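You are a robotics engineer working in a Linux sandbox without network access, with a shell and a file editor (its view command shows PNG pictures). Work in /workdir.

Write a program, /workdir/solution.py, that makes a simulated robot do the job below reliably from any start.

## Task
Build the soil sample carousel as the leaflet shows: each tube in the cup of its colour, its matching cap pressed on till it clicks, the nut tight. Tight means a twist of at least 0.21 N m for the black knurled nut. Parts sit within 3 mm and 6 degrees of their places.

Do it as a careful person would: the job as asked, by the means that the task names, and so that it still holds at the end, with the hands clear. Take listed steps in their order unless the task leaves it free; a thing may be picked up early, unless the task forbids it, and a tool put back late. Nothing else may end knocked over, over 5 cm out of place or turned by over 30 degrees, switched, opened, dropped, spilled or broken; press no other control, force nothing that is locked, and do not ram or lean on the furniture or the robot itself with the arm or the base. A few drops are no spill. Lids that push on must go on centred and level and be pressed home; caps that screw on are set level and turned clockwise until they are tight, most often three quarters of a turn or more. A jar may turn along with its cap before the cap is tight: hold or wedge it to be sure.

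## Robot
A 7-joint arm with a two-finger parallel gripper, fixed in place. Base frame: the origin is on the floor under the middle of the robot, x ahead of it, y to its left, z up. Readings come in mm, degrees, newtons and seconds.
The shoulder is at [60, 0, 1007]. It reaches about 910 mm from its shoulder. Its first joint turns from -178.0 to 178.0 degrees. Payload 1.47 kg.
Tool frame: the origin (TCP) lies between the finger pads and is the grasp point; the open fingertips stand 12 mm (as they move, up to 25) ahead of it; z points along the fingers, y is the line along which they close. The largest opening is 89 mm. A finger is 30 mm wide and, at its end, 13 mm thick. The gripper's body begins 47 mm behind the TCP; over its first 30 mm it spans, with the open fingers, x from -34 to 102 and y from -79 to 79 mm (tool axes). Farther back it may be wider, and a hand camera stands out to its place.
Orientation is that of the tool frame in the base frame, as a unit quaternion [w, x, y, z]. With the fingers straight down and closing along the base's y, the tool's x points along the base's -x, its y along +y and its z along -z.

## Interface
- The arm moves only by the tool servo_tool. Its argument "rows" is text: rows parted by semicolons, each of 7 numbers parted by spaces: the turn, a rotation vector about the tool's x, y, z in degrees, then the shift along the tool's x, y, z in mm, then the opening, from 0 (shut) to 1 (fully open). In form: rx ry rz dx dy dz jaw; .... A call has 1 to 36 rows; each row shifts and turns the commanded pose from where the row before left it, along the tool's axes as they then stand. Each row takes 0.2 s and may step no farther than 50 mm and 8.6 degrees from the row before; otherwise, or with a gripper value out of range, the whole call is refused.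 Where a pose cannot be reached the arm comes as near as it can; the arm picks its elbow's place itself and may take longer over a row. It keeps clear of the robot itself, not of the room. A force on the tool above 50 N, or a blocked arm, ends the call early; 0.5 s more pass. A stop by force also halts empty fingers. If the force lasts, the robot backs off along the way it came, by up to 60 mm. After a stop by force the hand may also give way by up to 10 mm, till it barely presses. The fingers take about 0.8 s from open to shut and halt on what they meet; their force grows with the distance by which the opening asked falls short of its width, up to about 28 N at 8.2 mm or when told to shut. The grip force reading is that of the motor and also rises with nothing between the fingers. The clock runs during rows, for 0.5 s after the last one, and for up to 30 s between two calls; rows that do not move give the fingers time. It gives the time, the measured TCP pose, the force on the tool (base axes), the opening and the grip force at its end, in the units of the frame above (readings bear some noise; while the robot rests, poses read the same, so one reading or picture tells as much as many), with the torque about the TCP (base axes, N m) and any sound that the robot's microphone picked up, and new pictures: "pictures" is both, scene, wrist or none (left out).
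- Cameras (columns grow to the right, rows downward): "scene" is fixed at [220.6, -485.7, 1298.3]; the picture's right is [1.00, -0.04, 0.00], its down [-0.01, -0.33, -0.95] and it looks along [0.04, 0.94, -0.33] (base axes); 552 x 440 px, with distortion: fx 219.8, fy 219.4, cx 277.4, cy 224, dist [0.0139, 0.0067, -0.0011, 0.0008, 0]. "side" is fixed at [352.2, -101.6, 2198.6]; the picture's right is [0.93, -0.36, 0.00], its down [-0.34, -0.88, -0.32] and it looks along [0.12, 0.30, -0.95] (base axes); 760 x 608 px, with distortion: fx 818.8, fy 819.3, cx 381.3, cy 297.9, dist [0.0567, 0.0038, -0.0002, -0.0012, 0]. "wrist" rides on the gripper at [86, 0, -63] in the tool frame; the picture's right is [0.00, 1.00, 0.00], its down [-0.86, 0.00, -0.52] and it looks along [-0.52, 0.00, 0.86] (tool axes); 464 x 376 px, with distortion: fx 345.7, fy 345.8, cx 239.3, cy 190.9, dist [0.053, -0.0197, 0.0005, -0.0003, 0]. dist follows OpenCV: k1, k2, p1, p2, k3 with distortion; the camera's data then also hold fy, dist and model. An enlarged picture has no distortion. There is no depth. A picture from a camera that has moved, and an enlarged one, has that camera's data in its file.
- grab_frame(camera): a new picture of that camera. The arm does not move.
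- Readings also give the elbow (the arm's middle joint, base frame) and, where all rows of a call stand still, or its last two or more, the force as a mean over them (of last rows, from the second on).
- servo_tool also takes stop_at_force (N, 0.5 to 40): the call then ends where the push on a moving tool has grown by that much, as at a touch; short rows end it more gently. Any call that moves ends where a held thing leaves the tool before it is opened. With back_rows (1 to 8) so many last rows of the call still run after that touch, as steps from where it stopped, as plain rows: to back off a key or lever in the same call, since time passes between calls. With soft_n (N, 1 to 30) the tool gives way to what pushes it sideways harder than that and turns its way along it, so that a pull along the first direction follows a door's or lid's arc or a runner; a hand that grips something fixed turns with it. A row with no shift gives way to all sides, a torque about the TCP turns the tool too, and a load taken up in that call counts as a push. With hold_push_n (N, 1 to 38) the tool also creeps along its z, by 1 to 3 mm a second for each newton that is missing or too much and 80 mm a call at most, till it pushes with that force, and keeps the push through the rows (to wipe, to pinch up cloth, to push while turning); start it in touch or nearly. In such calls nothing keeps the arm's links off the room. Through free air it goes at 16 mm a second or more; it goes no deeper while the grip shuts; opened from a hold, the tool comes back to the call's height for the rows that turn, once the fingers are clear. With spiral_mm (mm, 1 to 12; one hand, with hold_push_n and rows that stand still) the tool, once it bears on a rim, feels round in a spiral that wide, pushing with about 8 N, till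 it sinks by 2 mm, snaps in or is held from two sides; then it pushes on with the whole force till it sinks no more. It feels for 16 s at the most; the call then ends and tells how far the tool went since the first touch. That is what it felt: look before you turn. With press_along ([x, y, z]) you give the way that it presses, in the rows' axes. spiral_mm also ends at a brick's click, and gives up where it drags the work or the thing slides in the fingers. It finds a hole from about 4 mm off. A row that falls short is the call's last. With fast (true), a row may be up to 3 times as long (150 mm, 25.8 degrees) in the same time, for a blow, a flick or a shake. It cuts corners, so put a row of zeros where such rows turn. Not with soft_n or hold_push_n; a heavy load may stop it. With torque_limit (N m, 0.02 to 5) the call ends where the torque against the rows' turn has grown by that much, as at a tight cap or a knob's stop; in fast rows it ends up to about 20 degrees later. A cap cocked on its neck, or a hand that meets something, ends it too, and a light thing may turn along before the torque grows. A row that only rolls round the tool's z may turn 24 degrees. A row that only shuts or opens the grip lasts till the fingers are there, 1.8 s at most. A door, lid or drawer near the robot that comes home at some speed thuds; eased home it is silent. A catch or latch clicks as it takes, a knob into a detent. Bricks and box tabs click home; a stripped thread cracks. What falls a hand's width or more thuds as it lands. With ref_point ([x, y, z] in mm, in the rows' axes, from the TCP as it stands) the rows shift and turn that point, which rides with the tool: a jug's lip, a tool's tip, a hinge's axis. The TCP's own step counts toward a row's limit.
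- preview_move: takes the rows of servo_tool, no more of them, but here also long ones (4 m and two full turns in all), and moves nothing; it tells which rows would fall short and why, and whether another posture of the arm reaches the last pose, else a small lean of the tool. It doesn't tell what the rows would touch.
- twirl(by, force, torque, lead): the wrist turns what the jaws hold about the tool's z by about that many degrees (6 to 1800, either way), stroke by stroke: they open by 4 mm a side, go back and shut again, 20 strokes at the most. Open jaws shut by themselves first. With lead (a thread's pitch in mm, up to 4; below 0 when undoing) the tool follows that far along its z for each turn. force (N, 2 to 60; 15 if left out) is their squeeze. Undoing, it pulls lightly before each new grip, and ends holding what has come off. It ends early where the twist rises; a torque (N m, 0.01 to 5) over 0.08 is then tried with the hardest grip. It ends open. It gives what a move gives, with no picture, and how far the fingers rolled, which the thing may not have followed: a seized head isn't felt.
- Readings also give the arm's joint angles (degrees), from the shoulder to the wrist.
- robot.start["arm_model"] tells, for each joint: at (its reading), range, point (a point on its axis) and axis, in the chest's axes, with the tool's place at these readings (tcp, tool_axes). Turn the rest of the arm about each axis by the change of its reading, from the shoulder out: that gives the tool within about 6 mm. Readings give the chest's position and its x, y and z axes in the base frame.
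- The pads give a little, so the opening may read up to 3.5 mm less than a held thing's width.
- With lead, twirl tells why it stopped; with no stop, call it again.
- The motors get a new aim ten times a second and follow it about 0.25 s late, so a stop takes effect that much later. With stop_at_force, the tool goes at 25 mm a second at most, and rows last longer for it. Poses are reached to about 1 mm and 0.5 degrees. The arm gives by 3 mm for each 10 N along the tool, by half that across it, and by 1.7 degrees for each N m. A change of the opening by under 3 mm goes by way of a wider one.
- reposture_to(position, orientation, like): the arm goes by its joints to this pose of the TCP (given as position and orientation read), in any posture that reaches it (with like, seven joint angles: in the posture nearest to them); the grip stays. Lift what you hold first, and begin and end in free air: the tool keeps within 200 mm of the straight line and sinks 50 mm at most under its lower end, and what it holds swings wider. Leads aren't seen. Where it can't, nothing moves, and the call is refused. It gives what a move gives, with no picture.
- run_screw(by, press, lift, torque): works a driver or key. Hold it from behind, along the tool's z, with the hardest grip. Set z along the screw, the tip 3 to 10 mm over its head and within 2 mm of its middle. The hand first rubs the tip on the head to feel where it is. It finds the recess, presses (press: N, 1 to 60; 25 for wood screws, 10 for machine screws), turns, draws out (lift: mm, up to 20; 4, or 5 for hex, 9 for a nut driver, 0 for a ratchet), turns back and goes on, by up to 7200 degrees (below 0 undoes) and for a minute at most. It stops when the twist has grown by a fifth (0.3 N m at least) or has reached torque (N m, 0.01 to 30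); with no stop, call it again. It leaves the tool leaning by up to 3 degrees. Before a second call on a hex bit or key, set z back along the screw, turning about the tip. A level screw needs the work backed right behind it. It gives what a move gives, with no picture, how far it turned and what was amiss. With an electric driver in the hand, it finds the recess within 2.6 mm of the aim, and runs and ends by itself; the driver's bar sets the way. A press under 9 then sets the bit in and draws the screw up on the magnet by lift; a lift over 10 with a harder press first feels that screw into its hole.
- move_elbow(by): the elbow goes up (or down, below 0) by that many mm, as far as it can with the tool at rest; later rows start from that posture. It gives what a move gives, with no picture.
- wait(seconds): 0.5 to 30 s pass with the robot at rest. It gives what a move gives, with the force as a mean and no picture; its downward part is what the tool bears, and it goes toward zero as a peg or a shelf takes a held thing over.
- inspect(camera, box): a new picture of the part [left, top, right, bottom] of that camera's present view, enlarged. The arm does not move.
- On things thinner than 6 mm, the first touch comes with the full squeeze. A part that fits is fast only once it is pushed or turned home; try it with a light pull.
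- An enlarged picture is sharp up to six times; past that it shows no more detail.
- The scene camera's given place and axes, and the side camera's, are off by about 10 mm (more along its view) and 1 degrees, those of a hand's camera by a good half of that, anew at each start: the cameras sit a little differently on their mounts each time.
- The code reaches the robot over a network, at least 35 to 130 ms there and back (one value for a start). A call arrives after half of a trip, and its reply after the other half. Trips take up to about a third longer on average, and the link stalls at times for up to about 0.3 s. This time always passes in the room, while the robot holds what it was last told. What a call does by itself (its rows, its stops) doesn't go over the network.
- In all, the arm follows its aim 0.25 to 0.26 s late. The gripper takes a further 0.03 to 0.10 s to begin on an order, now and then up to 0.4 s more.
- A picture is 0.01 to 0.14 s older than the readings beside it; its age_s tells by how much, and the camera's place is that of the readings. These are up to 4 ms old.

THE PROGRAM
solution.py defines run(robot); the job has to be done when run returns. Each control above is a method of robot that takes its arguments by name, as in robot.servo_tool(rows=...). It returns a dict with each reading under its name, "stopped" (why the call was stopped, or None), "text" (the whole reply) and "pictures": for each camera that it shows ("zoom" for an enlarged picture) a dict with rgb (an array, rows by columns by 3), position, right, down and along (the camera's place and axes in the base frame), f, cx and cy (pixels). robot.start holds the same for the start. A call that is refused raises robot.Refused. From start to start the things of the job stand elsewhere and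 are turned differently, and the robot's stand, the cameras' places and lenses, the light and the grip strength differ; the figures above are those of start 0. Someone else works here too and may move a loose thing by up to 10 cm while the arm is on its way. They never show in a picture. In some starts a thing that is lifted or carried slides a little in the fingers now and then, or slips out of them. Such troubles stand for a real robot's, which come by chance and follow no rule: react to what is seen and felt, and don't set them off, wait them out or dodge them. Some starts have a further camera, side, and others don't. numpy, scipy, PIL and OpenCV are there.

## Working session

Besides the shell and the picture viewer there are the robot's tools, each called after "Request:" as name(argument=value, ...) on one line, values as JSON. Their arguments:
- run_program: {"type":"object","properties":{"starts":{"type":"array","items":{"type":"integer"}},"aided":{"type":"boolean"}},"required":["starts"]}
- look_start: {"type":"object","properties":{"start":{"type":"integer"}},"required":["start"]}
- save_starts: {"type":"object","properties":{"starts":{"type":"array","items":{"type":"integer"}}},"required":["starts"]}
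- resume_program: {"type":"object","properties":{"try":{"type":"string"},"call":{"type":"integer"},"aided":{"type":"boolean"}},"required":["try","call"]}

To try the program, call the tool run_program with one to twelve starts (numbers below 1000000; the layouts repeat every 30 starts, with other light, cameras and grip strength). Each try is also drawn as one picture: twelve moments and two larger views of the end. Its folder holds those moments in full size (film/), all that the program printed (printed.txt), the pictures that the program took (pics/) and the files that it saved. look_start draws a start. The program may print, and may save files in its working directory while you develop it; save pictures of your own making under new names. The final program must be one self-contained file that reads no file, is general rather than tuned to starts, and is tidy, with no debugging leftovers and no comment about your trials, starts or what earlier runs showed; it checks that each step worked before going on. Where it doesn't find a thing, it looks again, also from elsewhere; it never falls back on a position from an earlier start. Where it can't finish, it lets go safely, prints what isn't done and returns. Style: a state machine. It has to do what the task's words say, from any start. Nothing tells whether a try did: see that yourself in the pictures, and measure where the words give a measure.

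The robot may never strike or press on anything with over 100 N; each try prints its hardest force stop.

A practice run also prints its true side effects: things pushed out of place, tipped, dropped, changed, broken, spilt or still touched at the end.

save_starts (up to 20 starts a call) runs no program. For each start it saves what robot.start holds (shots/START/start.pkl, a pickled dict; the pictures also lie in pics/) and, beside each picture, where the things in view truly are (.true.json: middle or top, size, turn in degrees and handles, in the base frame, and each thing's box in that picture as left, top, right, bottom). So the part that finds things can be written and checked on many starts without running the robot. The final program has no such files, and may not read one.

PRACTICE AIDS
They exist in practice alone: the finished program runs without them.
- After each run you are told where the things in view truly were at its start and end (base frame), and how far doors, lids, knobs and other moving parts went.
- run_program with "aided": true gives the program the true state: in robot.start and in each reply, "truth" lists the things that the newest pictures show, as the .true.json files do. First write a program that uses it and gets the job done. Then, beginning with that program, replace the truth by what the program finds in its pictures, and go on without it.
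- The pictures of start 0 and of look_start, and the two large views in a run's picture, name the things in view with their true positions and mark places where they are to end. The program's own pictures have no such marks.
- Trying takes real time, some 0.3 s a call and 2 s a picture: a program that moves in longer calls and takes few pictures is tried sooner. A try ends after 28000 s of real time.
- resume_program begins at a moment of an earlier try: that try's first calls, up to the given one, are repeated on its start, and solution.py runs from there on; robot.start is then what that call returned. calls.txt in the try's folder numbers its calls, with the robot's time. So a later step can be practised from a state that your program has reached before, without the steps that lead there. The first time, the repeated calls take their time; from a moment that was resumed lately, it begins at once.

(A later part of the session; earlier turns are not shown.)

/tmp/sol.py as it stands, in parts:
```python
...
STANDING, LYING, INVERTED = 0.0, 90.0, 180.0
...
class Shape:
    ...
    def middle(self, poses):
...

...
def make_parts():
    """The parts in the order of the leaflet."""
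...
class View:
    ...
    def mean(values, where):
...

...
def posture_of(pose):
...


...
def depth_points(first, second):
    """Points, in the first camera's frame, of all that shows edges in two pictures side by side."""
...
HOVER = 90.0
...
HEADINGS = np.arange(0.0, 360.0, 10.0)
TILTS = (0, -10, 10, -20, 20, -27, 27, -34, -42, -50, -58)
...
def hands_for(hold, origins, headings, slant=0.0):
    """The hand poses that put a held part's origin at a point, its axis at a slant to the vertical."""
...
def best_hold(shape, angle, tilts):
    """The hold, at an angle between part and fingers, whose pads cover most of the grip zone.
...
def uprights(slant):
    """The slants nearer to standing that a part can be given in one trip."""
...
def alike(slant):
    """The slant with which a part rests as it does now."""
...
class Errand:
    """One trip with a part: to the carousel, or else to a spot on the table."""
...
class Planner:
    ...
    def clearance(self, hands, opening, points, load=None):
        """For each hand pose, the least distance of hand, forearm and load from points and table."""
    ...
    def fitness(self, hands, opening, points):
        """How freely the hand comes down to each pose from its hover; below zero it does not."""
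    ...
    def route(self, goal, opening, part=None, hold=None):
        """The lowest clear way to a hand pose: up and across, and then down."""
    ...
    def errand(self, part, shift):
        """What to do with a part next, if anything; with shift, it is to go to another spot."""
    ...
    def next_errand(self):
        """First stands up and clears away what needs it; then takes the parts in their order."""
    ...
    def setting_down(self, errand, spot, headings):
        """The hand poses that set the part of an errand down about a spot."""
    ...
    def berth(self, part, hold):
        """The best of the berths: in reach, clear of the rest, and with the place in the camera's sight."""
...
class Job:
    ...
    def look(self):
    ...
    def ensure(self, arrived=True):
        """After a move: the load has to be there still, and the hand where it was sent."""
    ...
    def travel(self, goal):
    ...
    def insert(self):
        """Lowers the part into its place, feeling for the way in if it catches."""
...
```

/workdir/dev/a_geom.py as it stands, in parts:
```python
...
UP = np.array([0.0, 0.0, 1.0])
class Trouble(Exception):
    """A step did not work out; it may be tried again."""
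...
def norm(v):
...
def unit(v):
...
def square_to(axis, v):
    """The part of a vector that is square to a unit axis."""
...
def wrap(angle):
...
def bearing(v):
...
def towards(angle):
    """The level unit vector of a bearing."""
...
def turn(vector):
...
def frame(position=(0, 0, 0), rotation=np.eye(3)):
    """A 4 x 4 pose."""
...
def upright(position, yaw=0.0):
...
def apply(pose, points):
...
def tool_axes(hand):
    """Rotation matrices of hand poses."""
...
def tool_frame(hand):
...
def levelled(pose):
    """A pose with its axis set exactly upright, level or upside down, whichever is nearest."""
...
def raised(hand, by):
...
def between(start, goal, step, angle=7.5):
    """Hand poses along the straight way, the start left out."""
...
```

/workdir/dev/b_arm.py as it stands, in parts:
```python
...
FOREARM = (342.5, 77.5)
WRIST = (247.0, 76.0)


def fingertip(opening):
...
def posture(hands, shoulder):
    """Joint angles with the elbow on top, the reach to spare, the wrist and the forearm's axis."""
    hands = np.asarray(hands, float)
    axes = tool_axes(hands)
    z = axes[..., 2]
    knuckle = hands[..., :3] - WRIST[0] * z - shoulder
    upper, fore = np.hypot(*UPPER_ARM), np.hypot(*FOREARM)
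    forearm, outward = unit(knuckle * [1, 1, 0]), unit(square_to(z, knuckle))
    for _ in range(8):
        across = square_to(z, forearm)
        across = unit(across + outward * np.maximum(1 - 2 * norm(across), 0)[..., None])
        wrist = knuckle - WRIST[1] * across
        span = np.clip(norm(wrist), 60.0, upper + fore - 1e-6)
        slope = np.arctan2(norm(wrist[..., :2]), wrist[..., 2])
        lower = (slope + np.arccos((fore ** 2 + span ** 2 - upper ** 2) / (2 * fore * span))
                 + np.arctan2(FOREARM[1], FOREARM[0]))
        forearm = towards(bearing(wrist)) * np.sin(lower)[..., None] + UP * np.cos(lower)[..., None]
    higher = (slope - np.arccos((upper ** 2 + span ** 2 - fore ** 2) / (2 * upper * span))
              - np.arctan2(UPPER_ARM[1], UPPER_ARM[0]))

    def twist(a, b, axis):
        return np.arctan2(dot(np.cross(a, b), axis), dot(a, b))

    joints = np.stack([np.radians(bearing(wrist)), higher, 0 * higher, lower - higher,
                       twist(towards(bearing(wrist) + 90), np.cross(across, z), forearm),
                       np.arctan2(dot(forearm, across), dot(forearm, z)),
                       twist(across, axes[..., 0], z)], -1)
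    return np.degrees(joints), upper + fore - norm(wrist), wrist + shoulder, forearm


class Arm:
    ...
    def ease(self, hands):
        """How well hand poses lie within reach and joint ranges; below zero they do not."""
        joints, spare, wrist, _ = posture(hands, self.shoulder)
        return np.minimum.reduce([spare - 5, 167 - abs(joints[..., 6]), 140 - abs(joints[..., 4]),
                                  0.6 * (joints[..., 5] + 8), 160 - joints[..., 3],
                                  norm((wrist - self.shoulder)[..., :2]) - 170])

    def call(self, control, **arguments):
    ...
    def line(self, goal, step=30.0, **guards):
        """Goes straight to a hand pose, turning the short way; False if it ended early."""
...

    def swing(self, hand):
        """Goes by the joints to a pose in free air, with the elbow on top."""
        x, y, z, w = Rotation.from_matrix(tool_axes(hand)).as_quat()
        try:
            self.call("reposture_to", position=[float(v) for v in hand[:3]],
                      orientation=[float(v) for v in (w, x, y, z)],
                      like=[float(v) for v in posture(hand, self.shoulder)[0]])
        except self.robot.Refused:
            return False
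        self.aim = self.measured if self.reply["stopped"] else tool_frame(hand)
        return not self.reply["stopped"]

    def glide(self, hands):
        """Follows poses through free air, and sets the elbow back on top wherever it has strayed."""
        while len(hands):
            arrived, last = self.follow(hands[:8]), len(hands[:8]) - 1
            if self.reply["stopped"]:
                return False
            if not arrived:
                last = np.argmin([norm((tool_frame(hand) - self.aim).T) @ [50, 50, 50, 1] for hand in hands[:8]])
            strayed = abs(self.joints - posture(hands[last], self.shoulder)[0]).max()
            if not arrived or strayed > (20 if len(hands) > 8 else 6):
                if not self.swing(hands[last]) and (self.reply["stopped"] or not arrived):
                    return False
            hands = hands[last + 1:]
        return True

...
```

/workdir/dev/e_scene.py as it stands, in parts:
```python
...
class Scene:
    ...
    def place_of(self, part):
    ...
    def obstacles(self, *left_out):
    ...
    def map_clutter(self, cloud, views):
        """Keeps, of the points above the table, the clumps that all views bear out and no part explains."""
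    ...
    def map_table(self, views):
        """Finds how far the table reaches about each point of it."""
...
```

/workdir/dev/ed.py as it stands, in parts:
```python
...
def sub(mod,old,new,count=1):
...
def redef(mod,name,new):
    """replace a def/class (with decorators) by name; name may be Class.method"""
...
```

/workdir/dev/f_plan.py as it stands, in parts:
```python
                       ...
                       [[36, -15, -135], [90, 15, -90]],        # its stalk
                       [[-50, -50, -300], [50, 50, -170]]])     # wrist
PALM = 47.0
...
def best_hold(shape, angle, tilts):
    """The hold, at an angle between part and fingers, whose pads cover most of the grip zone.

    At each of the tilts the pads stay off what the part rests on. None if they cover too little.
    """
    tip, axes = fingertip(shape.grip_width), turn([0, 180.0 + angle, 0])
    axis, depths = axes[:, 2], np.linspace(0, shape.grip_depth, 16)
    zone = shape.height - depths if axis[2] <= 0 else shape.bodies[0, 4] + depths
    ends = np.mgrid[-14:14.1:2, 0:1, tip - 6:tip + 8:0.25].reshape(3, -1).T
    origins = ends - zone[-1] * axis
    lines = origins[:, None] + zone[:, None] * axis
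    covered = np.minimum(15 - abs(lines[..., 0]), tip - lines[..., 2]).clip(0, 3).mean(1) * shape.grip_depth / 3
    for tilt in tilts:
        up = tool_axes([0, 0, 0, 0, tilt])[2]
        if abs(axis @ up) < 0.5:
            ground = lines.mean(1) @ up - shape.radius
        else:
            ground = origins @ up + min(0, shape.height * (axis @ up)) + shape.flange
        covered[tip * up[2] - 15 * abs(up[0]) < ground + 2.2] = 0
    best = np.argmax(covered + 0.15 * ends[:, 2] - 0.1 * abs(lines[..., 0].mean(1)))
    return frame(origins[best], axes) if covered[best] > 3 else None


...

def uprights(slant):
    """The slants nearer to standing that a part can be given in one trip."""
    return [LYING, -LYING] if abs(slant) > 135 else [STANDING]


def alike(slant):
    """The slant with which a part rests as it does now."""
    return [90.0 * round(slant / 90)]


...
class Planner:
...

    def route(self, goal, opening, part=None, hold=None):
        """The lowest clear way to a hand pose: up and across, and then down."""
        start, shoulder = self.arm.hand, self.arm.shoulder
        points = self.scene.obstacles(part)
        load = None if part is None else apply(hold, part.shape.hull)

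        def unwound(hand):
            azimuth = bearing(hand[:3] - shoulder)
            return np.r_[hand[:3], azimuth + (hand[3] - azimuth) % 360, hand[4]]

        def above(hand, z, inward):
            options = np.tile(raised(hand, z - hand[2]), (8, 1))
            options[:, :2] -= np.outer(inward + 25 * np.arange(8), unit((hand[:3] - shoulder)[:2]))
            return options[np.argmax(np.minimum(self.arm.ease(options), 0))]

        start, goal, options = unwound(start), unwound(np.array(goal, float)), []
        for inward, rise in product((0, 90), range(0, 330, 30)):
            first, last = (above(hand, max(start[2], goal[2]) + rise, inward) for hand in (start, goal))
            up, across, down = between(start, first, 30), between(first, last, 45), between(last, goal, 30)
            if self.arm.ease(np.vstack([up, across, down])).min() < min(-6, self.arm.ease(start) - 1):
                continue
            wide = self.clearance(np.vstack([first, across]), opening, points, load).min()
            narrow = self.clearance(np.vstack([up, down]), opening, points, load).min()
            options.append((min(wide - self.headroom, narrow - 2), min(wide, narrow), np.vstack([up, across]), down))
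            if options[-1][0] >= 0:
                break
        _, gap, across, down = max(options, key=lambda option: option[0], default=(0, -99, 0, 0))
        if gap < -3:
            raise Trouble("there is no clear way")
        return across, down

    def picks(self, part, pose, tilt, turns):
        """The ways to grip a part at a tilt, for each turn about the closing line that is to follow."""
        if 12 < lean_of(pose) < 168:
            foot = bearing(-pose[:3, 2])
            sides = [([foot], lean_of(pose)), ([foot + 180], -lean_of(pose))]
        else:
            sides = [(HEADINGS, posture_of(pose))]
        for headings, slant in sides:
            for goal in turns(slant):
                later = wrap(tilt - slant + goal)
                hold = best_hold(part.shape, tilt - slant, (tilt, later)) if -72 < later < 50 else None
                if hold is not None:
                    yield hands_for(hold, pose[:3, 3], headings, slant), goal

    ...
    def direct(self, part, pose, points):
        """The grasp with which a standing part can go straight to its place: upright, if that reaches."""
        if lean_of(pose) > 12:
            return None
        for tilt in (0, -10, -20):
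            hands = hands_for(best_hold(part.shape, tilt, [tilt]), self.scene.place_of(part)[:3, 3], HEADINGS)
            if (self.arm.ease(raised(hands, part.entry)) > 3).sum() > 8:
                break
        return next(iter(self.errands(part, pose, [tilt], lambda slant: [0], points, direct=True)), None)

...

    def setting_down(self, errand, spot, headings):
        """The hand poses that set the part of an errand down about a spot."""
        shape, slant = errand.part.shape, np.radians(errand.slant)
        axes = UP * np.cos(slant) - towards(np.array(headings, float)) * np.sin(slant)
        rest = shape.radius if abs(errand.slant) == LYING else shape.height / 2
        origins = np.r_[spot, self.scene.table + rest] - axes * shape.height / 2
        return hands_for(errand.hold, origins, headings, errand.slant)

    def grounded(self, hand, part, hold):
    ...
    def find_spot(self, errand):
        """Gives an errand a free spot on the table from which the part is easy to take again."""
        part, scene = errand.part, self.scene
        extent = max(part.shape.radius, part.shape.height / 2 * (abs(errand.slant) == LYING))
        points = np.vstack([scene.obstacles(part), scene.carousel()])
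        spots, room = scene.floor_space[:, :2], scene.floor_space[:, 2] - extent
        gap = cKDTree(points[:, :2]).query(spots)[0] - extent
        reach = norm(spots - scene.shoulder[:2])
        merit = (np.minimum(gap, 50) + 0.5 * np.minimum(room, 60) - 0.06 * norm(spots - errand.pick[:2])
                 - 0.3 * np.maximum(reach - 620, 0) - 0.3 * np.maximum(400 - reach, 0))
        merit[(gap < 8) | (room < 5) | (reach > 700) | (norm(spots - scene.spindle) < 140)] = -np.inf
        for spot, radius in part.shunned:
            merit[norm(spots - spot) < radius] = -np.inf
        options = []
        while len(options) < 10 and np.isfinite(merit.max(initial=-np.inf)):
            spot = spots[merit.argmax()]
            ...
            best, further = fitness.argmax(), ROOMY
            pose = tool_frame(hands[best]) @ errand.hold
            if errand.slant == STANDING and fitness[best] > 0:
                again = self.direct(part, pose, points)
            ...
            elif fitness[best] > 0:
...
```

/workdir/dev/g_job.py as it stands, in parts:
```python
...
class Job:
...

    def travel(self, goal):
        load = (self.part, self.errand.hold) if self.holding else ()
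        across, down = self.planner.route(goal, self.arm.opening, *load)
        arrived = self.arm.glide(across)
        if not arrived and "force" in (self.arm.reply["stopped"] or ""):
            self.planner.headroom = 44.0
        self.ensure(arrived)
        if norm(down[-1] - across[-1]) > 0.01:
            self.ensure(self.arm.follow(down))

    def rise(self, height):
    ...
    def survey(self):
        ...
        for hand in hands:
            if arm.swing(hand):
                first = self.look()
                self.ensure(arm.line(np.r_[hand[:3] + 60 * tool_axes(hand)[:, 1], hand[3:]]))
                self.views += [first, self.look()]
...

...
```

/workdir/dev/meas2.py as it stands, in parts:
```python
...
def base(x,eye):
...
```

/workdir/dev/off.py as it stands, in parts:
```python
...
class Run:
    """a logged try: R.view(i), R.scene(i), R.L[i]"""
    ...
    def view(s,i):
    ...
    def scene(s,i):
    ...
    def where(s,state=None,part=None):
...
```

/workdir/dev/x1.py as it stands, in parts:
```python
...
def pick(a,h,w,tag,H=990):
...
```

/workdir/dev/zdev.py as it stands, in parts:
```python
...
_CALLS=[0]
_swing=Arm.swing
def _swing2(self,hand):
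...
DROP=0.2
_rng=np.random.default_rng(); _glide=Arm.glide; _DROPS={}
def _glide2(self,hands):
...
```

```bash
cd /workdir && cat > dev/mc.py <<'E'
"""Monte Carlo of the planner on dropped parts: mc.py KIND POSTURE N [near]"""
from off import *
import multiprocessing as mp, copy, os
RUNS={0:'017_start30',1:'015_start1',2:'016_start2',3:'016_start3',4:'015_start4',5:'016_start5',6:'016_start6',7:'015_start7',8:'015_start8',9:'016_start9',10:'015_start10',11:'016_start11',12:'015_start12',13:'016_start13',14:'016_start14',15:'017_start15',16:'016_start16',17:'016_start17',18:'016_start18',19:'017_start19'}
class FakeArm(Arm):
    def __init__(s): s.shoulder=np.array([60,0,1007.]); s.aim=tool_frame(np.array([400,300,1100,220,0.]))
def cache():
    out={}
    for k,name in RUNS.items():
        R=Run(name); n=R.where('calibrate')[0]; V=[R.view(i) for i in range(n)]; i0=R.where('approach')[0]; sc=R.scene(i0)
        cloud=np.vstack([apply(a.pose,depth_points(a,b)) for a,b in zip(V[::2],V[1::2])]); sc.map_clutter(cloud,V); sc.map_table(V)
        st={}
        for i in R.where('approach'):
            l=R.L[i]; nf=sum(f for _,f in l['parts'])
            if all(p is not None for p,_ in l['parts']): st[nf]=l['parts']
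        out[k]=dict(base=sc.base.pose,clutter=sc.clutter,floor=sc.floor_space,first=R.L[i0]['parts'],stages=st,mount=R.cam.mount); print(k,len(sc.clutter),sorted(st),flush=True)
    pickle.dump(out,open('/workdir/dev/layouts.pkl','wb'))
if not os.path.exists('/workdir/dev/layouts.pkl'): cache()
LAY=pickle.load(open('/workdir/dev/layouts.pkl','rb'))
def make(k,stage=None):
    L=LAY[k]; sc=Scene(np.array([60,0,1007.])); sc.base.pose=L['base']; sc.clutter=L['clutter']; sc.floor_space=L['floor']
    parts=L['first'] if stage is None else L['stages'][max(s for s in L['stages'] if s<=stage)]
    for i,(p,(pose,f)) in enumerate(zip(sc.parts,parts)):
        p.pose,p.fitted=pose,False
        if stage and i<stage: p.pose,p.fitted=sc.place_of(p),True
    return sc
def dropped(seed,kind,post,near):
    rng=np.random.default_rng(seed); k=seed%20; names=[p.kind for p in make_parts()]; stage=rng.choice([i for i,n in enumerate(names) if n==kind]); sc=make(k,stage); p=sc.parts[stage]
    pts=cKDTree(sc.obstacles(p)); fl=cKDTree(sc.floor_space[:,:2]); p0=p.pose[:2,3]
    while True:
        xy=sc.spindle+rng.normal(0,70,2) if near else p0+(sc.spindle-p0)*rng.uniform(0,.6)+rng.normal(0,50,2)
        loc=apply(np.linalg.inv(sc.base.pose),np.r_[xy,0]); on=abs(loc[:2]).max()<70
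        z=sc.table+6*on+(p.shape.radius if post==90 else p.shape.height/2)
        pose=upright((0,0,0),rng.uniform(0,360))@frame(rotation=turn([0,post,0])); pose[:3,3]=np.r_[xy,z]-pose[:3,2]*p.shape.height/2
        h=apply(pose,p.shape.hull); hl=apply(np.linalg.inv(sc.base.pose),h)
        if pts.query(h)[0].min()<4 or (abs(hl[:,:2]).max(1)<29).any() or (not on and ((abs(hl[:,:2]).max(1)<70)&(hl[:,2]<6)).any()): continue
        if fl.query(xy)[0]>25 and not on: continue
        p.pose=pose; return sc,p
def play(sc,until=None,most=8):
    pl=Planner(FakeArm(),sc); arm=pl.arm; out=[]; ok=False
    def go(h,*load):
        pl.route(h,load[0].shape.grip_width if load else 60,*load); arm.aim=tool_frame(h)
    for _ in range(most):
        e=pl.next_errand()
        if e is None: out.append('STUCK'); break
        p=e.part; nm='' if p is until else p.name+' '
        try:
            go(raised(e.pick,HOVER))
            if e.fitting:
                go(raised(pl.berth(p,e.hold),p.entry),p,e.hold); p.fitted=True; p.pose=sc.place_of(p)
                if until or e.merit<5: out.append('%sfit m%.0f'%(nm,e.merit))
                if p is until or not sc.loose: ok=True; break
            else:
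                h=pl.setting_down(e,e.spot,[e.heading])[0]; go(raised(h,HOVER),p,e.hold); out.append('%st%d>%d m%.0f'%(nm,e.pick[4],h[4],e.merit)); p.pose=levelled(tool_frame(h)@e.hold)
        except Trouble as t: out.append('%sNOWAY t%d'%(nm,e.pick[4])); break
    return ok,out
def one(a):
    t=time.time()
    if a[1]=='all': ok,out=play(make(a[0]),None,40); return a[0],ok,out,'',time.time()-t
    sc,p=dropped(*a); c=p.shape.middle(p.pose); d='sp%.0f r%.0f cl%.0f'%(norm(c[:2]-sc.spindle),norm(c[:2]-[60,0]),cKDTree(sc.clutter[:,:2]).query(c[:2])[0]); ok,out=play(sc,p)
    return a[0],ok,out,d,time.time()-t
if __name__=='__main__':
    a=sys.argv; jobs=[(k,'all') for k in range(20)] if a[1]=='all' else [(s,a[1],int(a[2]),len(a)>4) for s in range(int(a[3]))]
    with mp.Pool(2) as P: res=P.map(one,jobs,1)
    for s,ok,out,d,t in res:
        if not ok or a[1]=='all' or os.environ.get('V'): print(s,'OK' if ok else 'FAIL',d,', '.join(out),'%.0fs'%t)
    print(a[1:],'ok',sum(r[1] for r in res),'of',len(res),'trips %.1f'%np.mean([len(r[2]) for r in res if r[1]]),'cpu %.1f'%np.mean([r[4] for r in res]))
E
export OMP_NUM_THREADS=1 OPENBLAS_NUM_THREADS=1; cd dev; time python3 mc.py all
```

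```text
0 2834 [0, 1, 2, 3, 4, 5, 6, 7, 8, 9, 10, 11, 12, 13, 14]
1 3198 [0, 1, 2, 3, 4, 5, 6, 7, 8, 9, 10, 11, 12, 13, 14]
2 2807 [0, 1, 2, 3, 4, 5, 6, 7, 8, 9, 10]
3 2869 [0, 1, 2, 3, 4, 5, 6, 7, 8, 9, 10, 11, 12, 13, 14]
4 2525 [0, 1, 2, 3, 4, 5, 6, 7, 8, 9, 10, 11, 12, 13, 14]
5 2696 [0, 1, 2, 3, 4, 5, 6, 7, 8, 9, 10, 11, 12, 13, 14]
6 2806 [0, 1, 2, 3, 4, 5, 6, 7, 8, 9, 10, 11, 12, 13, 14]
7 2971 [0, 1, 2, 3, 4, 5, 6, 7, 8, 9, 10, 11, 12, 13, 14]
8 3818 [0, 1, 2, 3, 4, 5, 6, 7, 8, 9, 10, 11, 12, 13, 14]
9 2853 [0, 1, 2, 3, 4, 5, 6, 7, 8, 9, 10, 11, 12, 13, 14]
10 2521 [0, 1, 2, 3, 4, 5, 6, 7, 8, 9, 10, 11, 12, 13, 14]
11 3672 [0, 1, 2, 3, 4, 5, 6, 7, 8, 9, 10, 11, 12, 13, 14]
12 3060 [0, 1, 2, 3, 4, 5, 6, 7, 8, 9, 10, 11, 12, 13, 14]
13 4476 [0, 1, 2, 3, 4, 5, 6, 7, 8, 9, 10, 11, 12, 13, 14]
14 3074 [0, 1, 2, 3, 4, 5, 6, 7, 8, 9, 10, 11, 12, 13, 14]
15 2749 [0, 1, 2, 3, 4, 5, 6, 7, 8, 9, 10, 11, 12, 13, 14]
16 3597 [0, 1, 2, 3, 4, 5, 6, 7, 8, 9, 10, 11, 12, 13, 14]
17 4245 [0, 1, 2, 3, 4, 5, 6, 7, 8, 9, 10, 11, 12, 13, 14]
18 2642 [0, 1, 2, 3, 4, 5, 6, 7, 8, 9, 10, 11]
19 3049 [0, 1, 2, 3, 4, 5, 6, 7, 8, 9, 10, 11]
0 OK  yellow tube t20>20 m13, guide plate t-10>-10 m13, yellow cap t-20>-20 m13, purple cap t0>0 m13, red cap t-10>-10 m11, star t-34>-34 m12 17s
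1 OK   7s
2 OK  yellow tube t0>0 m12, red tube t-20>-20 m9, purple cap t0>0 m9, blue tube t-10>-10 m13 18s
3 OK  red tube t-10>-10 m9, nut t-10>-10 m10, yellow tube t-10>-10 m12, green tube t-10>-10 m13, green cap t-27>-27 m11 15s
4 OK  purple tube t-34>-34 m12, green cap t-20>-20 m13 8s
5 OK  cup plate t-10>-10 m13, nut t0>0 m13, yellow cap t-42>-42 m11, purple cap t20>20 m10, red cap t-10>-10 m13, blue tube t-20>-20 m12, star t-10>-10 m12 22s
6 OK  red tube t0>0 m4, red tube t20>-70 m12, nut t-10>-10 m4, purple cap t0>0 m12, blue tube t-10>-10 m13, purple tube fit m5 23s
7 OK  blue cap t-10>-10 m10, green cap t-10>-10 m11 10s
8 OK  red tube t20>20 m12, blue tube t0>0 m13, purple tube t-34>-33 m7, purple tube t20>-70 m13, star t-20>-20 m13 14s
9 OK  yellow tube t0>0 m11, yellow cap t0>0 m13, star t-20>-20 m11 14s
10 OK  star t-10>-10 m12 7s
11 OK  purple tube t20>20 m11, blue tube t-10>-2 m8, blue tube t20>-70 m12, nut t0>0 m12, blue cap t0>0 m13, green tube t-10>-10 m11 19s
12 OK  yellow tube t0>0 m8, collar t-10>-10 m12, green tube t-20>-20 m13, red tube t-10>-10 m13 10s
13 OK  yellow tube t10>-71 m6 10s
14 OK  yellow cap t0>0 m13, green cap t10>10 m9, green tube t-10>-10 m13 17s
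15 OK  yellow tube t0>0 m13, blue tube t10>9 m4, blue tube t20>-70 m12, purple cap t0>0 m13, green tube t-10>-10 m11, green cap t-34>-34 m11 16s
16 OK  blue tube t20>-70 m14, yellow cap t-10>-10 m11, green cap t-10>-10 m11, purple cap t20>20 m11, red cap t-10>-10 m10 17s
17 OK  purple cap t0>0 m12, green cap t-20>-20 m12 13s
18 OK  purple tube t-20>-20 m13, red tube t0>-2 m10, red tube t20>-70 m13, yellow cap t-10>-10 m10, purple cap t-10>-10 m4, star t-20>-20 m11 21s
19 OK  yellow tube t-10>-10 m13, red tube t-10>-10 m11, green cap t0>0 m12, cup plate t-10>-10 m11, green tube t-20>-20 m13 16s
['all'] ok 20 of 20 trips 4.0 cpu 14.6
real	5m19.465s
user	7m38.691s
sys	0m1.959s
```

```bash
cd /workdir && cat > /tmp/e1.py <<'E'
import sys; sys.path.insert(0,'/workdir/dev')
from ed import *
sub('b',"0.6 * (joints[..., 5] + 8), 160 - joints[..., 3],","joints[..., 5] - 12, 160 - joints[..., 3],")
sub('b','''        across = square_to(z, forearm)
        across = unit(across + outward * np.maximum(1 - 2 * norm(across), 0)[..., None])
''','''        across = square_to(z, forearm)
        across = unit(across + outward * np.maximum(1 - 4 * norm(across), 0)[..., None])
''')
redef('b','Arm.glide','''    def glide(self, hands):
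        """Goes through poses in free air by the joints, in hops so short that it stays near them."""
        postures = posture(hands, self.shoulder)[0]
        for hand, following, joints in zip(hands, hands[1:], postures[1:]):
            far = abs(joints - self.joints).max() > HOP_ANGLE or norm(following[:3] - self.hand[:3]) > HOP_LENGTH
            if far and not self.swing(hand):
                return False
        return self.swing(hands[-1])
''')
sub('b','WRIST = (247.0, 76.0)\n','WRIST = (247.0, 76.0)\nHOP_ANGLE, HOP_LENGTH = 40.0, 150.0\n')
E
python3 /tmp/e1.py; cat dev/ed.py; cd dev; export OMP_NUM_THREADS=1 OPENBLAS_NUM_THREADS=1; cat > /tmp/p.py <<'E'
import sys; sys.path.insert(0,'/workdir/dev')
from off import *
sh=np.array([60,0,1007.])
R=Run('016_start3'); M=R.D['start']['arm_model']
def fk(q):
    T=frame(M['tcp'],np.array(M['tool_axes']).T)
    for p,a,d in list(zip(M['point'],M['axis'],np.array(q)-M['at']))[::-1]:
        r=turn(unit(np.array(a))*d); T=frame(np.array(p)-r@p,r)@T
    T[2,3]+=1007; return T
for r in (400,500,600,750):
  for tilt in (-35,-58,-70,27):
    H=np.array([[60+r,0,770,h,tilt] for h in range(180,351,15)],float); J,sp,_,_=posture(H,sh)
    print(r,tilt,' '.join('%4.0f/%3.0f%s'%(j[4],j[5],'!' if norm(fk(j)[:3,3]-h[:3])>8 and s>0 else '-' if s<5 else ' ') for j,h,s in zip(J,H,sp)))
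E
python3 /tmp/p.py
```

```text
import re,glob
def sub(mod,old,new,count=1):
    p=glob.glob('/workdir/dev/%s_*.py'%mod)[0]; s=open(p).read()
    assert s.count(old)>=1,('missing',old[:70]); assert count!=1 or s.count(old)==1,('many',old[:70])
    open(p,'w').write(s.replace(old,new))
def redef(mod,name,new):
    """replace a def/class (with decorators) by name; name may be Class.method"""
    import ast
    p=glob.glob('/workdir/dev/%s_*.py'%mod)[0]; s=open(p).read(); L=s.split('\n'); node=ast.parse(s)
    for n in name.split('.'): node=next(x for x in node.body if getattr(x,'name',None)==n)
    a=min([node.lineno]+[d.lineno for d in node.decorator_list])-1; b=node.end_lineno
    if not new.strip():
        while a>0 and not L[a-1].strip(): a-=1
    L[a:b]=new.strip('\n').split('\n') if new.strip() else []
    open(p,'w').write('\n'.join(L))
400 -35 -180/  9   159/ 10!  114/ 19    92/ 27    74/ 34    59/ 42    47/ 49    37/ 56    28/ 62    21/ 68    14/ 72     7/ 74 
400 -58 -180/ 48   153/ 49   127/ 50   104/ 53    84/ 58    68/ 64    54/ 71    43/ 79    34/ 86    25/ 94    17/100     8/104 
400 -70 -180/ 73   150/ 71   125/ 69   103/ 68    84/ 71    69/ 76    56/ 82    45/ 90    36/ 98    27/107    19/114    10/120 
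400 27    0/ 65    -6/ 64   -12/ 62   -19/ 58   -26/ 54   -33/ 48   -42/ 42   -52/ 35   -64/ 28   -78/ 20  -120/  9! -159/ -1!
500 -35 -180/  1   158/  3!  103/ 17    82/ 26    67/ 35    54/ 45    44/ 54    35/ 63    27/ 71    20/ 78    13/ 84     7/ 87 
500 -58 -180/ 39   153/ 41   128/ 44   105/ 50    85/ 57    68/ 65    55/ 75    44/ 85    35/ 96    28/108    20/123-   11/131-
500 -70 -180/ 62   154/ 61   130/ 62   107/ 64    88/ 69    72/ 76    59/ 86    49/ 97    40/110    36/130-   26/136-   13/139-
500 27    0/ 76    -6/ 75   -12/ 72   -18/ 68   -24/ 62   -30/ 55   -38/ 47   -46/ 39   -55/ 30   -65/ 22   -68/ 12!  -88/  4 
600 -35 -180/-10   144/ -2!   85/ 17    69/ 28    58/ 39    48/ 50    40/ 61    33/ 73    26/ 85    20/ 98    14/110-    7/112-
600 -58 -180/ 29   150/ 32   124/ 38   101/ 46    82/ 56    67/ 67    55/ 80    46/ 96    40/115-   32/122-   23/128-   12/131-
600 -70 -180/ 50   154/ 51   130/ 54   108/ 60    89/ 67    73/ 78    61/ 91    55/110-   48/122-   39/130-   28/136-   14/140-
600 27    0/100-   -6/ 97   -11/ 91   -17/ 83   -22/ 74   -27/ 65   -33/ 56   -39/ 46   -45/ 36   -50/ 26   -55/ 16   -19/  4!
750 -35   -0/  5    31/ 12!   48/ 24    46/ 37    42/ 52    36/ 74-   35/ 84-   31/ 92-   27/ 99-   21/105-   15/109-    8/112-
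750 -58 -180/  9   133/ 17   107/ 30    87/ 43    72/ 58    60/ 80-   55/ 93-   49/104-   42/113-   34/121-   24/127-   13/131-
750 -70 -180/ 30   149/ 34   122/ 42   101/ 53    83/ 66    71/ 84-   65/ 98-   58/110-   50/120-   41/129-   30/136-   16/141-
750 27    0/106-   -6/105-  -12/103-  -17/ 99-  -21/ 94-  -25/ 88-  -27/ 82-  -28/ 74-  -31/ 55   -31/ 41   -28/ 31   -18/ 23 
```

```bash
cd /workdir && cat > /tmp/e2.py <<'E'
import sys; sys.path.insert(0,'/workdir/dev')
from ed import *
sub('b',"joints[..., 5] - 12, 160","joints[..., 5] - 15, 160")
sub('b','''        across = square_to(z, forearm)
        across = unit(across + outward * np.maximum(1 - 4 * norm(across), 0)[..., None])
''','''        across = unit(square_to(z, forearm))
''')
sub('b','    forearm, outward = unit(knuckle * [1, 1, 0]), unit(square_to(z, knuckle))\n','    forearm = unit(knuckle * [1, 1, 0])\n')
sub('b','HOP_ANGLE, HOP_LENGTH = 40.0, 150.0','HOP_ANGLE, HOP_LENGTH = 30.0, 170.0')
redef('b','Arm.swing','''    def swing(self, hand):
        """Goes by the joints to a pose in free air, with the elbow on top; False if it ended early."""
        x, y, z, w = Rotation.from_matrix(tool_axes(hand)).as_quat()
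        stopped = self.call("reposture_to", position=[float(v) for v in hand[:3]],
                            orientation=[float(v) for v in (w, x, y, z)],
                            like=[float(v) for v in posture(hand, self.shoulder)[0]])["stopped"]
        self.aim = self.measured if stopped else tool_frame(hand)
        return not stopped
''')
redef('b','Arm.glide','''    def glide(self, hands):
        """Goes through poses in free air by the joints, in hops so short that it stays near them."""
        postures = posture(hands, self.shoulder)[0]
        for index, hand in enumerate(hands, 1):
            if (index < len(hands) and abs(postures[index] - self.joints)[:6].max() < HOP_ANGLE
                    and norm(hands[index, :3] - self.hand[:3]) < HOP_LENGTH):
                continue
            try:
                arrived = self.swing(hand)
            except self.robot.Refused:
                arrived = self.line(hand)
            if not arrived:
                return False
        return True
''')
sub('f','''                       [[-50, -50, -300], [50, 50, -170]]])     # wrist''','''                       [[-56, -56, -300], [56, 56, -150]]])     # wrist''')
redef('f','Planner.route','''    def route(self, goal, opening, part=None, hold=None):
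        """The lowest clear way to a hand pose, in three legs: up, across and down."""
        arm, points = self.arm, self.scene.obstacles(part)
        load = None if part is None else apply(hold, part.shape.hull)

        def unwound(hand):
            azimuth = bearing(hand[:3] - arm.shoulder)
            return np.r_[hand[:3], azimuth + (hand[3] - azimuth) % 360, hand[4]]

        def above(hand, z, inward):
            options = np.tile(raised(hand, z - hand[2]), (8, 1))
            options[:, :2] -= np.outer(inward + 25 * np.arange(8), unit((hand[:3] - arm.shoulder)[:2]))
            return options[np.argmax(np.minimum(arm.ease(options), 0))]

        def room(hands):
            return self.clearance(hands, opening, points, load).min()

        start, goal, options = unwound(arm.hand), unwound(np.array(goal, float)), []
        tightest, hardest = min(room(start[None]) - 1, -3), min(arm.ease(start) - 1, -4)
        for inward, rise, steepest in product((0, 90), range(0, 330, 30), (90, 20, 0)):
            if 0 < abs(steepest - 90) and max(abs(start[4]), abs(goal[4])) < steepest + 1:
                continue
            first, last = (above(hand, max(start[2], goal[2]) + rise, inward) for hand in (start, goal))
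            eased = (above(np.r_[hand[:4], np.clip(hand[4], -steepest, steepest)], hand[2], 0) for hand in (first, last))
            corners = [first, *eased, last]
            across = np.vstack([between(a, b, 45) for a, b in zip(corners, corners[1:])])
            up, down = between(start, first, 30), between(last, goal, 30)
            joints = posture(np.vstack([up, across, down]), arm.shoulder)[0]
            if (arm.ease(up).min() < hardest or arm.ease(np.vstack([across, down])).min() < -4
                    or abs(np.diff(joints, axis=0)).max() > 1.5 * HOP_ANGLE):
                continue
            wide, narrow = room(across), room(down)
            if min(wide - 5, narrow + 3, room(up) - tightest) >= 0:
                options.append((min(wide - self.headroom, narrow - 2), up, across, down))
                if options[-1][0] >= 0:
                    break
        if not options:
            raise Trouble("there is no clear way")
        return max(options, key=lambda option: option[0])[1:]
''')
redef('g','Job.travel','''    def travel(self, goal):
        load = (self.part, self.errand.hold) if self.holding else ()
        up, across, down = self.planner.route(goal, self.arm.opening, *load)
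        for leg, move in ((up, self.arm.follow), (across, self.arm.glide), (down, self.arm.follow)):
            if norm(np.ptp([*map(tool_frame, leg), self.arm.aim], axis=0).ravel()) > 0.01:
                arrived = move(leg)
                if not arrived and "force" in (self.arm.reply["stopped"] or ""):
                    self.planner.headroom = 44.0
                self.ensure(arrived)
''')
sub('g','''            if arm.swing(hand):
                first = self.look()
''','''            with suppress(self.robot.Refused):
                self.ensure(arm.swing(hand))
                first = self.look()
''')
E
python3 /tmp/e2.py; cd dev; export OMP_NUM_THREADS=1 OPENBLAS_NUM_THREADS=1; python3 mc.py all | cut -c1-170; python3 mc.py cap 180 20; python3 mc.py nut 180 10
```

```text
0 OK  yellow tube t20>20 m13, guide plate t-10>-10 m13, yellow cap t-20>-20 m12, purple cap t0>0 m13, red cap t-10>-10 m11, star t-34>-34 m11 14s
1 OK   9s
2 OK  yellow tube t0>0 m12, red tube t20>20 m11, purple cap t0>0 m9, blue tube t-10>-10 m13 13s
3 OK  red tube t-10>-10 m9, nut t0>0 m8, yellow tube t-10>-10 m12, green tube t-10>-10 m13, green cap t-27>-27 m11 12s
4 OK  purple tube t-34>-34 m11, green cap t-20>-20 m12 6s
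5 OK  cup plate t-10>-10 m13, nut t0>0 m13, yellow cap t-42>-42 m11, purple cap t20>20 m10, red cap t-10>-10 m13, blue tube t-20>-20 m12, star t-10>-10 m12 20s
6 OK  red tube t0>0 m4, red tube t20>-70 m13, nut t-10>-10 m3, purple cap t0>0 m12, blue tube t-10>-10 m13, purple tube fit m5 19s
7 OK  blue cap t-10>-10 m8, green cap t-10>-10 m11 11s
8 OK  red tube t20>20 m12, blue tube t0>0 m14, purple tube t-34>-33 m7, purple tube t20>-70 m14, star t-20>-20 m12 14s
9 OK  yellow tube t0>0 m11, yellow cap t0>0 m13, star t-20>-20 m11 14s
10 OK  star t-10>-10 m12 8s
11 OK  purple tube t20>20 m10, blue tube t-10>-2 m9, blue tube t20>-70 m12, nut t0>0 m12, blue cap t0>0 m13, green tube t-10>-10 m11 20s
12 OK  yellow tube t0>0 m9, collar t-10>-10 m12, green tube t-20>-20 m12, red tube t-10>-10 m13 12s
13 OK  yellow tube t10>-71 m6 9s
14 OK  yellow cap t0>0 m13, green cap t10>10 m8, green tube t-10>-10 m13 16s
15 OK  yellow tube t0>0 m13, purple cap t0>0 m13, red cap t0>0 m12, blue tube t0>0 m1, blue tube t20>-70 m14, green tube t-10>-10 m11, green cap t-34>-34 m11 17s
16 OK  blue tube t20>-70 m14, yellow cap t-10>-10 m11, green cap t-10>-10 m11, purple cap t20>20 m11, red cap t-10>-10 m10 15s
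17 OK  purple cap t0>0 m12, green cap t-20>-20 m12 12s
18 OK  purple tube t-20>-20 m13, red tube t0>-2 m10, red tube t20>-70 m11, yellow cap t-10>-10 m7, purple cap t-10>-10 m2, star t-20>-20 m11 22s
19 OK  yellow tube t-10>-10 m13, red tube t-10>-10 m11, green cap t0>0 m12, cup plate t-10>-10 m11, green tube t-20>-20 m12 17s
['all'] ok 20 of 20 trips 4.0 cpu 14.0
13 FAIL sp59 r454 cl104 STUCK 12s
['cap', '180', '20'] ok 19 of 20 trips 3.2 cpu 9.6
0 FAIL sp57 r571 cl168 STUCK 11s
1 FAIL sp265 r607 cl144 t0>0 m13, t0>0 m13, t0>0 m13, t0>0 m13, t0>0 m13, t0>0 m13, t0>0 m13, t0>0 m13 25s
2 FAIL sp99 r701 cl128 STUCK 7s
3 FAIL sp135 r490 cl171 t0>0 m8, t0>0 m12, t0>0 m12, t0>0 m12, t0>0 m12, t0>0 m12, t0>0 m12, t0>0 m12 47s
4 FAIL sp169 r488 cl231 t0>0 m12, t0>0 m12, t0>0 m12, t0>0 m12, t0>0 m12, t0>0 m12, t0>0 m12, t0>0 m12 41s
5 FAIL sp126 r477 cl116 t-27>-27 m10, t0>0 m9, t0>0 m9, t0>0 m9, t0>0 m9, t0>0 m9, t0>0 m9, t0>0 m9 52s
6 FAIL sp180 r592 cl125 t0>0 m13, t0>0 m13, t0>0 m13, t0>0 m13, t0>0 m13, t0>0 m13, t0>0 m13, t0>0 m13 39s
7 FAIL sp202 r489 cl272 t0>0 m12, t0>0 m12, t0>0 m12, t0>0 m12, t0>0 m12, t0>0 m12, t0>0 m12, t0>0 m12 34s
8 FAIL sp203 r520 cl263 t0>0 m12, t0>0 m12, t0>0 m12, t0>0 m12, t0>0 m12, t0>0 m12, t0>0 m12, t0>0 m12 34s
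9 FAIL sp207 r573 cl261 t0>0 m13, t0>0 m13, t0>0 m13, t0>0 m13, t0>0 m13, t0>0 m13, t0>0 m13, t0>0 m13 31s
['nut', '180', '10'] ok 0 of 10 trips nan cpu 32.1
numpy/_core/fromnumeric.py:3860: RuntimeWarning: Mean of empty slice.
  return _methods._mean(a, axis=axis, dtype=dtype,
numpy/_core/_methods.py:144: RuntimeWarning: invalid value encountered in scalar divide
  ret = ret.dtype.type(ret / rcount)
```

```bash
cd /workdir/dev; export OMP_NUM_THREADS=1 OPENBLAS_NUM_THREADS=1; cat > /tmp/p.py <<'E'
import sys; sys.path.insert(0,'/workdir/dev')
from mc import *
for kind in ('cap','nut'):
    sc,p=dropped(7,kind,180,False); pl=Planner(FakeArm(),sc); pts=sc.obstacles(p)
    for slant,goals in ((180,(90,-90)),(90,(0,)),(-90,(0,))):
      for tilt in TILTS:
        for g in goals:
            later=wrap(tilt-slant+g)
            if -72<later<50:
                h=best_hold(p.shape,tilt-slant,(tilt,later))
                if h is None: print(kind,slant,tilt,g,later,None); continue
                e=Errand(p,None,h,0,g); hs=pl.setting_down(e,np.array([500,0.]),HEADINGS); e2=Errand(p,None,h,0,slant); h2=pl.setting_down(e2,np.array([500,0.]),HEADINGS)
                print(kind,slant,tilt,g,later,'mid',rr(p.shape.middle(h)),'pickfit %.1f placefit %.1f'%(pl.fitness(h2,42,pts[:1]*0).max(),pl.fitness(hs,42,pts[:1]*0).max()))
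E
python3 /tmp/p.py
```

```text
cap 180 20 90 -70.0 mid [-1.4, 0.0, 25.5] pickfit 13.5 placefit -2.9
cap 180 27 90 -63.0 mid [0.1, 0.0, 26.7] pickfit 13.5 placefit 8.7
cap 180 -42 -90 48.0 None
cap 180 -50 -90 40.0 None
cap 180 -58 -90 32.0 mid [-10.5, 0.0, 24.5] pickfit 11.6 placefit 13.5
cap 90 20 0 -70.0 mid [-10.1, 0.0, 23.8] pickfit 13.5 placefit -4.0
cap 90 27 0 -63.0 mid [-10.3, 0.0, 23.1] pickfit 13.5 placefit 7.6
cap -90 -42 0 48.0 None
cap -90 -50 0 40.0 None
cap -90 -58 0 32.0 None
nut 180 20 90 -70.0 mid [-1.0, 0.0, 22.9] pickfit 13.5 placefit -4.0
nut 180 27 90 -63.0 None
nut 180 -42 -90 48.0 None
nut 180 -50 -90 40.0 None
nut 180 -58 -90 32.0 None
nut 90 20 0 -70.0 mid [-8.1, 0.0, 21.0] pickfit 13.5 placefit -3.9
nut 90 27 0 -63.0 mid [-8.2, 0.0, 21.3] pickfit 13.5 placefit 7.8
nut -90 -42 0 48.0 mid [4.5, 0.0, 24.9] pickfit 12.3 placefit -12.4
nut -90 -50 0 40.0 mid [2.7, 0.0, 24.9] pickfit 11.9 placefit 3.3
nut -90 -58 0 32.0 mid [0.9, 0.0, 24.5] pickfit 11.6 placefit 13.5
```

```bash
cd /workdir && cat > /tmp/e3.py <<'E'
import sys; sys.path.insert(0,'/workdir/dev')
from ed import *
sub('f','''        if abs(axis @ up) < 0.5:
            ground = lines.mean(1) @ up - shape.radius
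        else:
            ground = origins @ up + min(0, shape.height * (axis @ up)) + shape.flange
''','''        ground = origins @ up + (shape.hull @ axes.T @ up).min() + shape.flange
''')
redef('f','uprights','''def uprights(shape, slant):
    """The slants nearer to standing that one trip can give; a squat part settles the last bit itself."""
    short = 8.0 * (shape.height < 2 * shape.radius and abs(slant) > 60)
    return [LYING + short, -LYING - short] if abs(slant) > 135 else [short * np.sign(slant)]
''')
sub('f','def alike(slant):','def alike(shape, slant):')
sub('f','for goal in turns(slant):','for goal in turns(part.shape, slant):')
sub('f','lambda slant: [0]','alike')
redef('f','Planner.setting_down','''    def setting_down(self, errand, spot, headings):
        """The hand poses that set the part of an errand down about a spot."""
        shape, slant = errand.part.shape, np.radians(errand.slant)
        axes = UP * np.cos(slant) - towards(np.array(headings, float)) * np.sin(slant)
        origins = np.r_[spot, 0] - axes * shape.height / 2
        origins[:, 2] = self.scene.table - (shape.hull @ [np.sin(slant), 0, np.cos(slant)]).min()
        return hands_for(errand.hold, origins, headings, errand.slant)
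''')
sub('f','''            pose = tool_frame(hands[best]) @ errand.hold
            if errand.slant == STANDING and fitness[best] > 0:''','''            pose = levelled(tool_frame(hands[best]) @ errand.hold)
            if posture_of(pose) == STANDING and fitness[best] > 0:''')
sub('f','max(part.shape.radius, part.shape.height / 2 * (abs(errand.slant) == LYING))','max(part.shape.radius, part.shape.height / 2 * (45 < abs(errand.slant) < 135))')
E
python3 /tmp/e3.py; cd dev;  export OMP_NUM_THREADS=1 OPENBLAS_NUM_THREADS=1; python3 /tmp/p.py >/dev/null; cat > /tmp/p.py <<'E'
import sys; sys.path.insert(0,'/workdir/dev')
from mc import *
for kind in ('cap','nut','collar'):
    sc,p=dropped(7,kind,180,False); pl=Planner(FakeArm(),sc); pts=sc.obstacles(p)
    for slant in (180,90,-90):
      for tilt in TILTS:
        for g in uprights(p.shape,slant):
            later=wrap(tilt-slant+g)
            if -72<later<50:
                h=best_hold(p.shape,tilt-slant,(tilt,later))
                if h is None: continue
                e=Errand(p,None,h,0,g); hs=pl.setting_down(e,np.array([500,0.]),HEADINGS); e2=Errand(p,None,h,0,slant); h2=pl.setting_down(e2,np.array([500,0.]),HEADINGS)
                print(kind,slant,tilt,g,later,'mid',rr(p.shape.middle(h)),'pickfit %.1f placefit %.1f'%(pl.fitness(h2,42,pts[:1]*0).max(),pl.fitness(hs,42,pts[:1]*0).max()))
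E
python3 /tmp/p.py;  python3 mc.py nut 180 20; python3 mc.py tube 90 40
```

```text
cap 180 20 98.0 -62.0 mid [0.6, 0.0, 24.8] pickfit 13.5 placefit 9.5
cap 180 27 98.0 -55.0 mid [2.1, 0.0, 25.7] pickfit 13.5 placefit 11.7
cap 180 -34 -98.0 48.0 mid [-3.7, 0.0, 26.5] pickfit 12.7 placefit -11.2
cap 180 -42 -98.0 40.0 mid [-7.2, 0.0, 25.1] pickfit 12.3 placefit 3.5
cap 180 -50 -98.0 32.0 mid [-10.8, 0.0, 24.3] pickfit 11.9 placefit 13.5
cap 180 -58 -98.0 24.0 mid [-10.5, 0.0, 22.7] pickfit 11.6 placefit 13.5
cap 90 20 8.0 -62.0 mid [-10.1, 0.0, 21.0] pickfit 13.5 placefit 10.1
cap 90 27 8.0 -55.0 mid [-8.3, 0.0, 22.1] pickfit 13.5 placefit 11.7
cap -90 -34 -8.0 48.0 mid [6.6, 0.0, 23.6] pickfit 12.7 placefit -12.5
cap -90 -42 -8.0 40.0 mid [4.9, 0.0, 24.7] pickfit 12.3 placefit 3.8
cap -90 -50 -8.0 32.0 mid [1.3, 0.0, 25.0] pickfit 11.9 placefit 13.5
cap -90 -58 -8.0 24.0 mid [-0.2, 0.0, 23.9] pickfit 11.6 placefit 13.5
nut 180 20 98.0 -62.0 mid [-1.0, 0.0, 22.7] pickfit 13.5 placefit 10.2
nut 180 -42 -98.0 40.0 mid [-6.1, 0.0, 23.4] pickfit 12.3 placefit 3.3
nut 180 -50 -98.0 32.0 mid [-7.3, 0.0, 22.5] pickfit 11.9 placefit 13.5
nut 90 20 8.0 -62.0 mid [-8.1, 0.0, 21.0] pickfit 13.5 placefit 10.3
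nut 90 27 8.0 -55.0 mid [-6.2, 0.0, 21.8] pickfit 13.5 placefit 11.7
nut -90 -34 -8.0 48.0 mid [6.3, 0.0, 23.1] pickfit 12.7 placefit -11.4
nut -90 -42 -8.0 40.0 mid [2.5, 0.0, 23.6] pickfit 12.3 placefit 3.3
nut -90 -50 -8.0 32.0 mid [0.7, 0.0, 23.2] pickfit 11.9 placefit 13.5
nut -90 -58 -8.0 24.0 mid [-1.1, 0.0, 22.2] pickfit 11.6 placefit 13.5
collar 90 20 8.0 -62.0 mid [-12.1, 0.0, 22.3] pickfit 13.5 placefit 9.8
0 FAIL sp57 r571 cl168 STUCK 12s
2 FAIL sp99 r701 cl128 STUCK 7s
['nut', '180', '20'] ok 18 of 20 trips 3.0 cpu 4.3
26 FAIL sp153 r412 cl44 STUCK 2s
['tube', '90', '40'] ok 39 of 40 trips 2.7 cpu 3.2
```

```bash
cd /workdir/dev;  export OMP_NUM_THREADS=1 OPENBLAS_NUM_THREADS=1; python3 mc.py tube 90 40 near | cut -c1-100; python3 mc.py cap 0 30 near| cut -c1-100;  python3 mc.py nut 0 20 near| cut -c1-100; python3 mc.py collar 0 20 near| cut -c1-100
```

```text
0 FAIL sp53 r583 cl108 STUCK 1s
2 FAIL sp149 r752 cl80 STUCK 2s
3 FAIL sp141 r721 cl60 STUCK 3s
4 FAIL sp117 r681 cl118 STUCK 2s
7 FAIL sp157 r393 cl165 STUCK 2s
10 FAIL sp134 r486 cl24 STUCK 2s
11 FAIL sp110 r694 cl102 STUCK 3s
18 FAIL sp155 r747 cl70 STUCK 2s
19 FAIL sp55 r578 cl195 STUCK 3s
20 FAIL sp129 r727 cl70 STUCK 2s
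24 FAIL sp128 r541 cl239 STUCK 2s
25 FAIL sp161 r713 cl110 STUCK 2s
26 FAIL sp98 r603 cl149 STUCK 2s
29 FAIL sp210 r837 cl69 STUCK 1s
30 FAIL sp153 r748 cl47 STUCK 3s
38 FAIL sp111 r696 cl108 red tube t0>-2 m10, red tube t-42>48 m9, STUCK 6s
['tube', '90', '40', 'near'] ok 24 of 40 trips 2.6 cpu 3.8
0 FAIL sp53 r583 cl108 STUCK 25s
1 FAIL sp48 r545 cl171 STUCK 25s
5 FAIL sp113 r687 cl103 STUCK 16s
12 FAIL sp90 r688 cl105 STUCK 17s
20 FAIL sp129 r727 cl70 STUCK 9s
25 FAIL sp65 r655 cl151 STUCK 20s
['cap', '0', '30', 'near'] ok 24 of 30 trips 1.6 cpu 8.0
0 FAIL sp113 r711 cl93 STUCK 14s
7 FAIL sp55 r547 cl142 STUCK 26s
9 FAIL sp59 r620 cl98 STUCK 28s
12 FAIL sp73 r661 cl146 STUCK 23s
16 FAIL sp61 r408 cl88 STUCK 27s
19 FAIL sp57 r600 cl179 STUCK 26s
['nut', '0', '20', 'near'] ok 14 of 20 trips 1.4 cpu 10.4
['collar', '0', '20', 'near'] ok 20 of 20 trips 1.8 cpu 4.9
```

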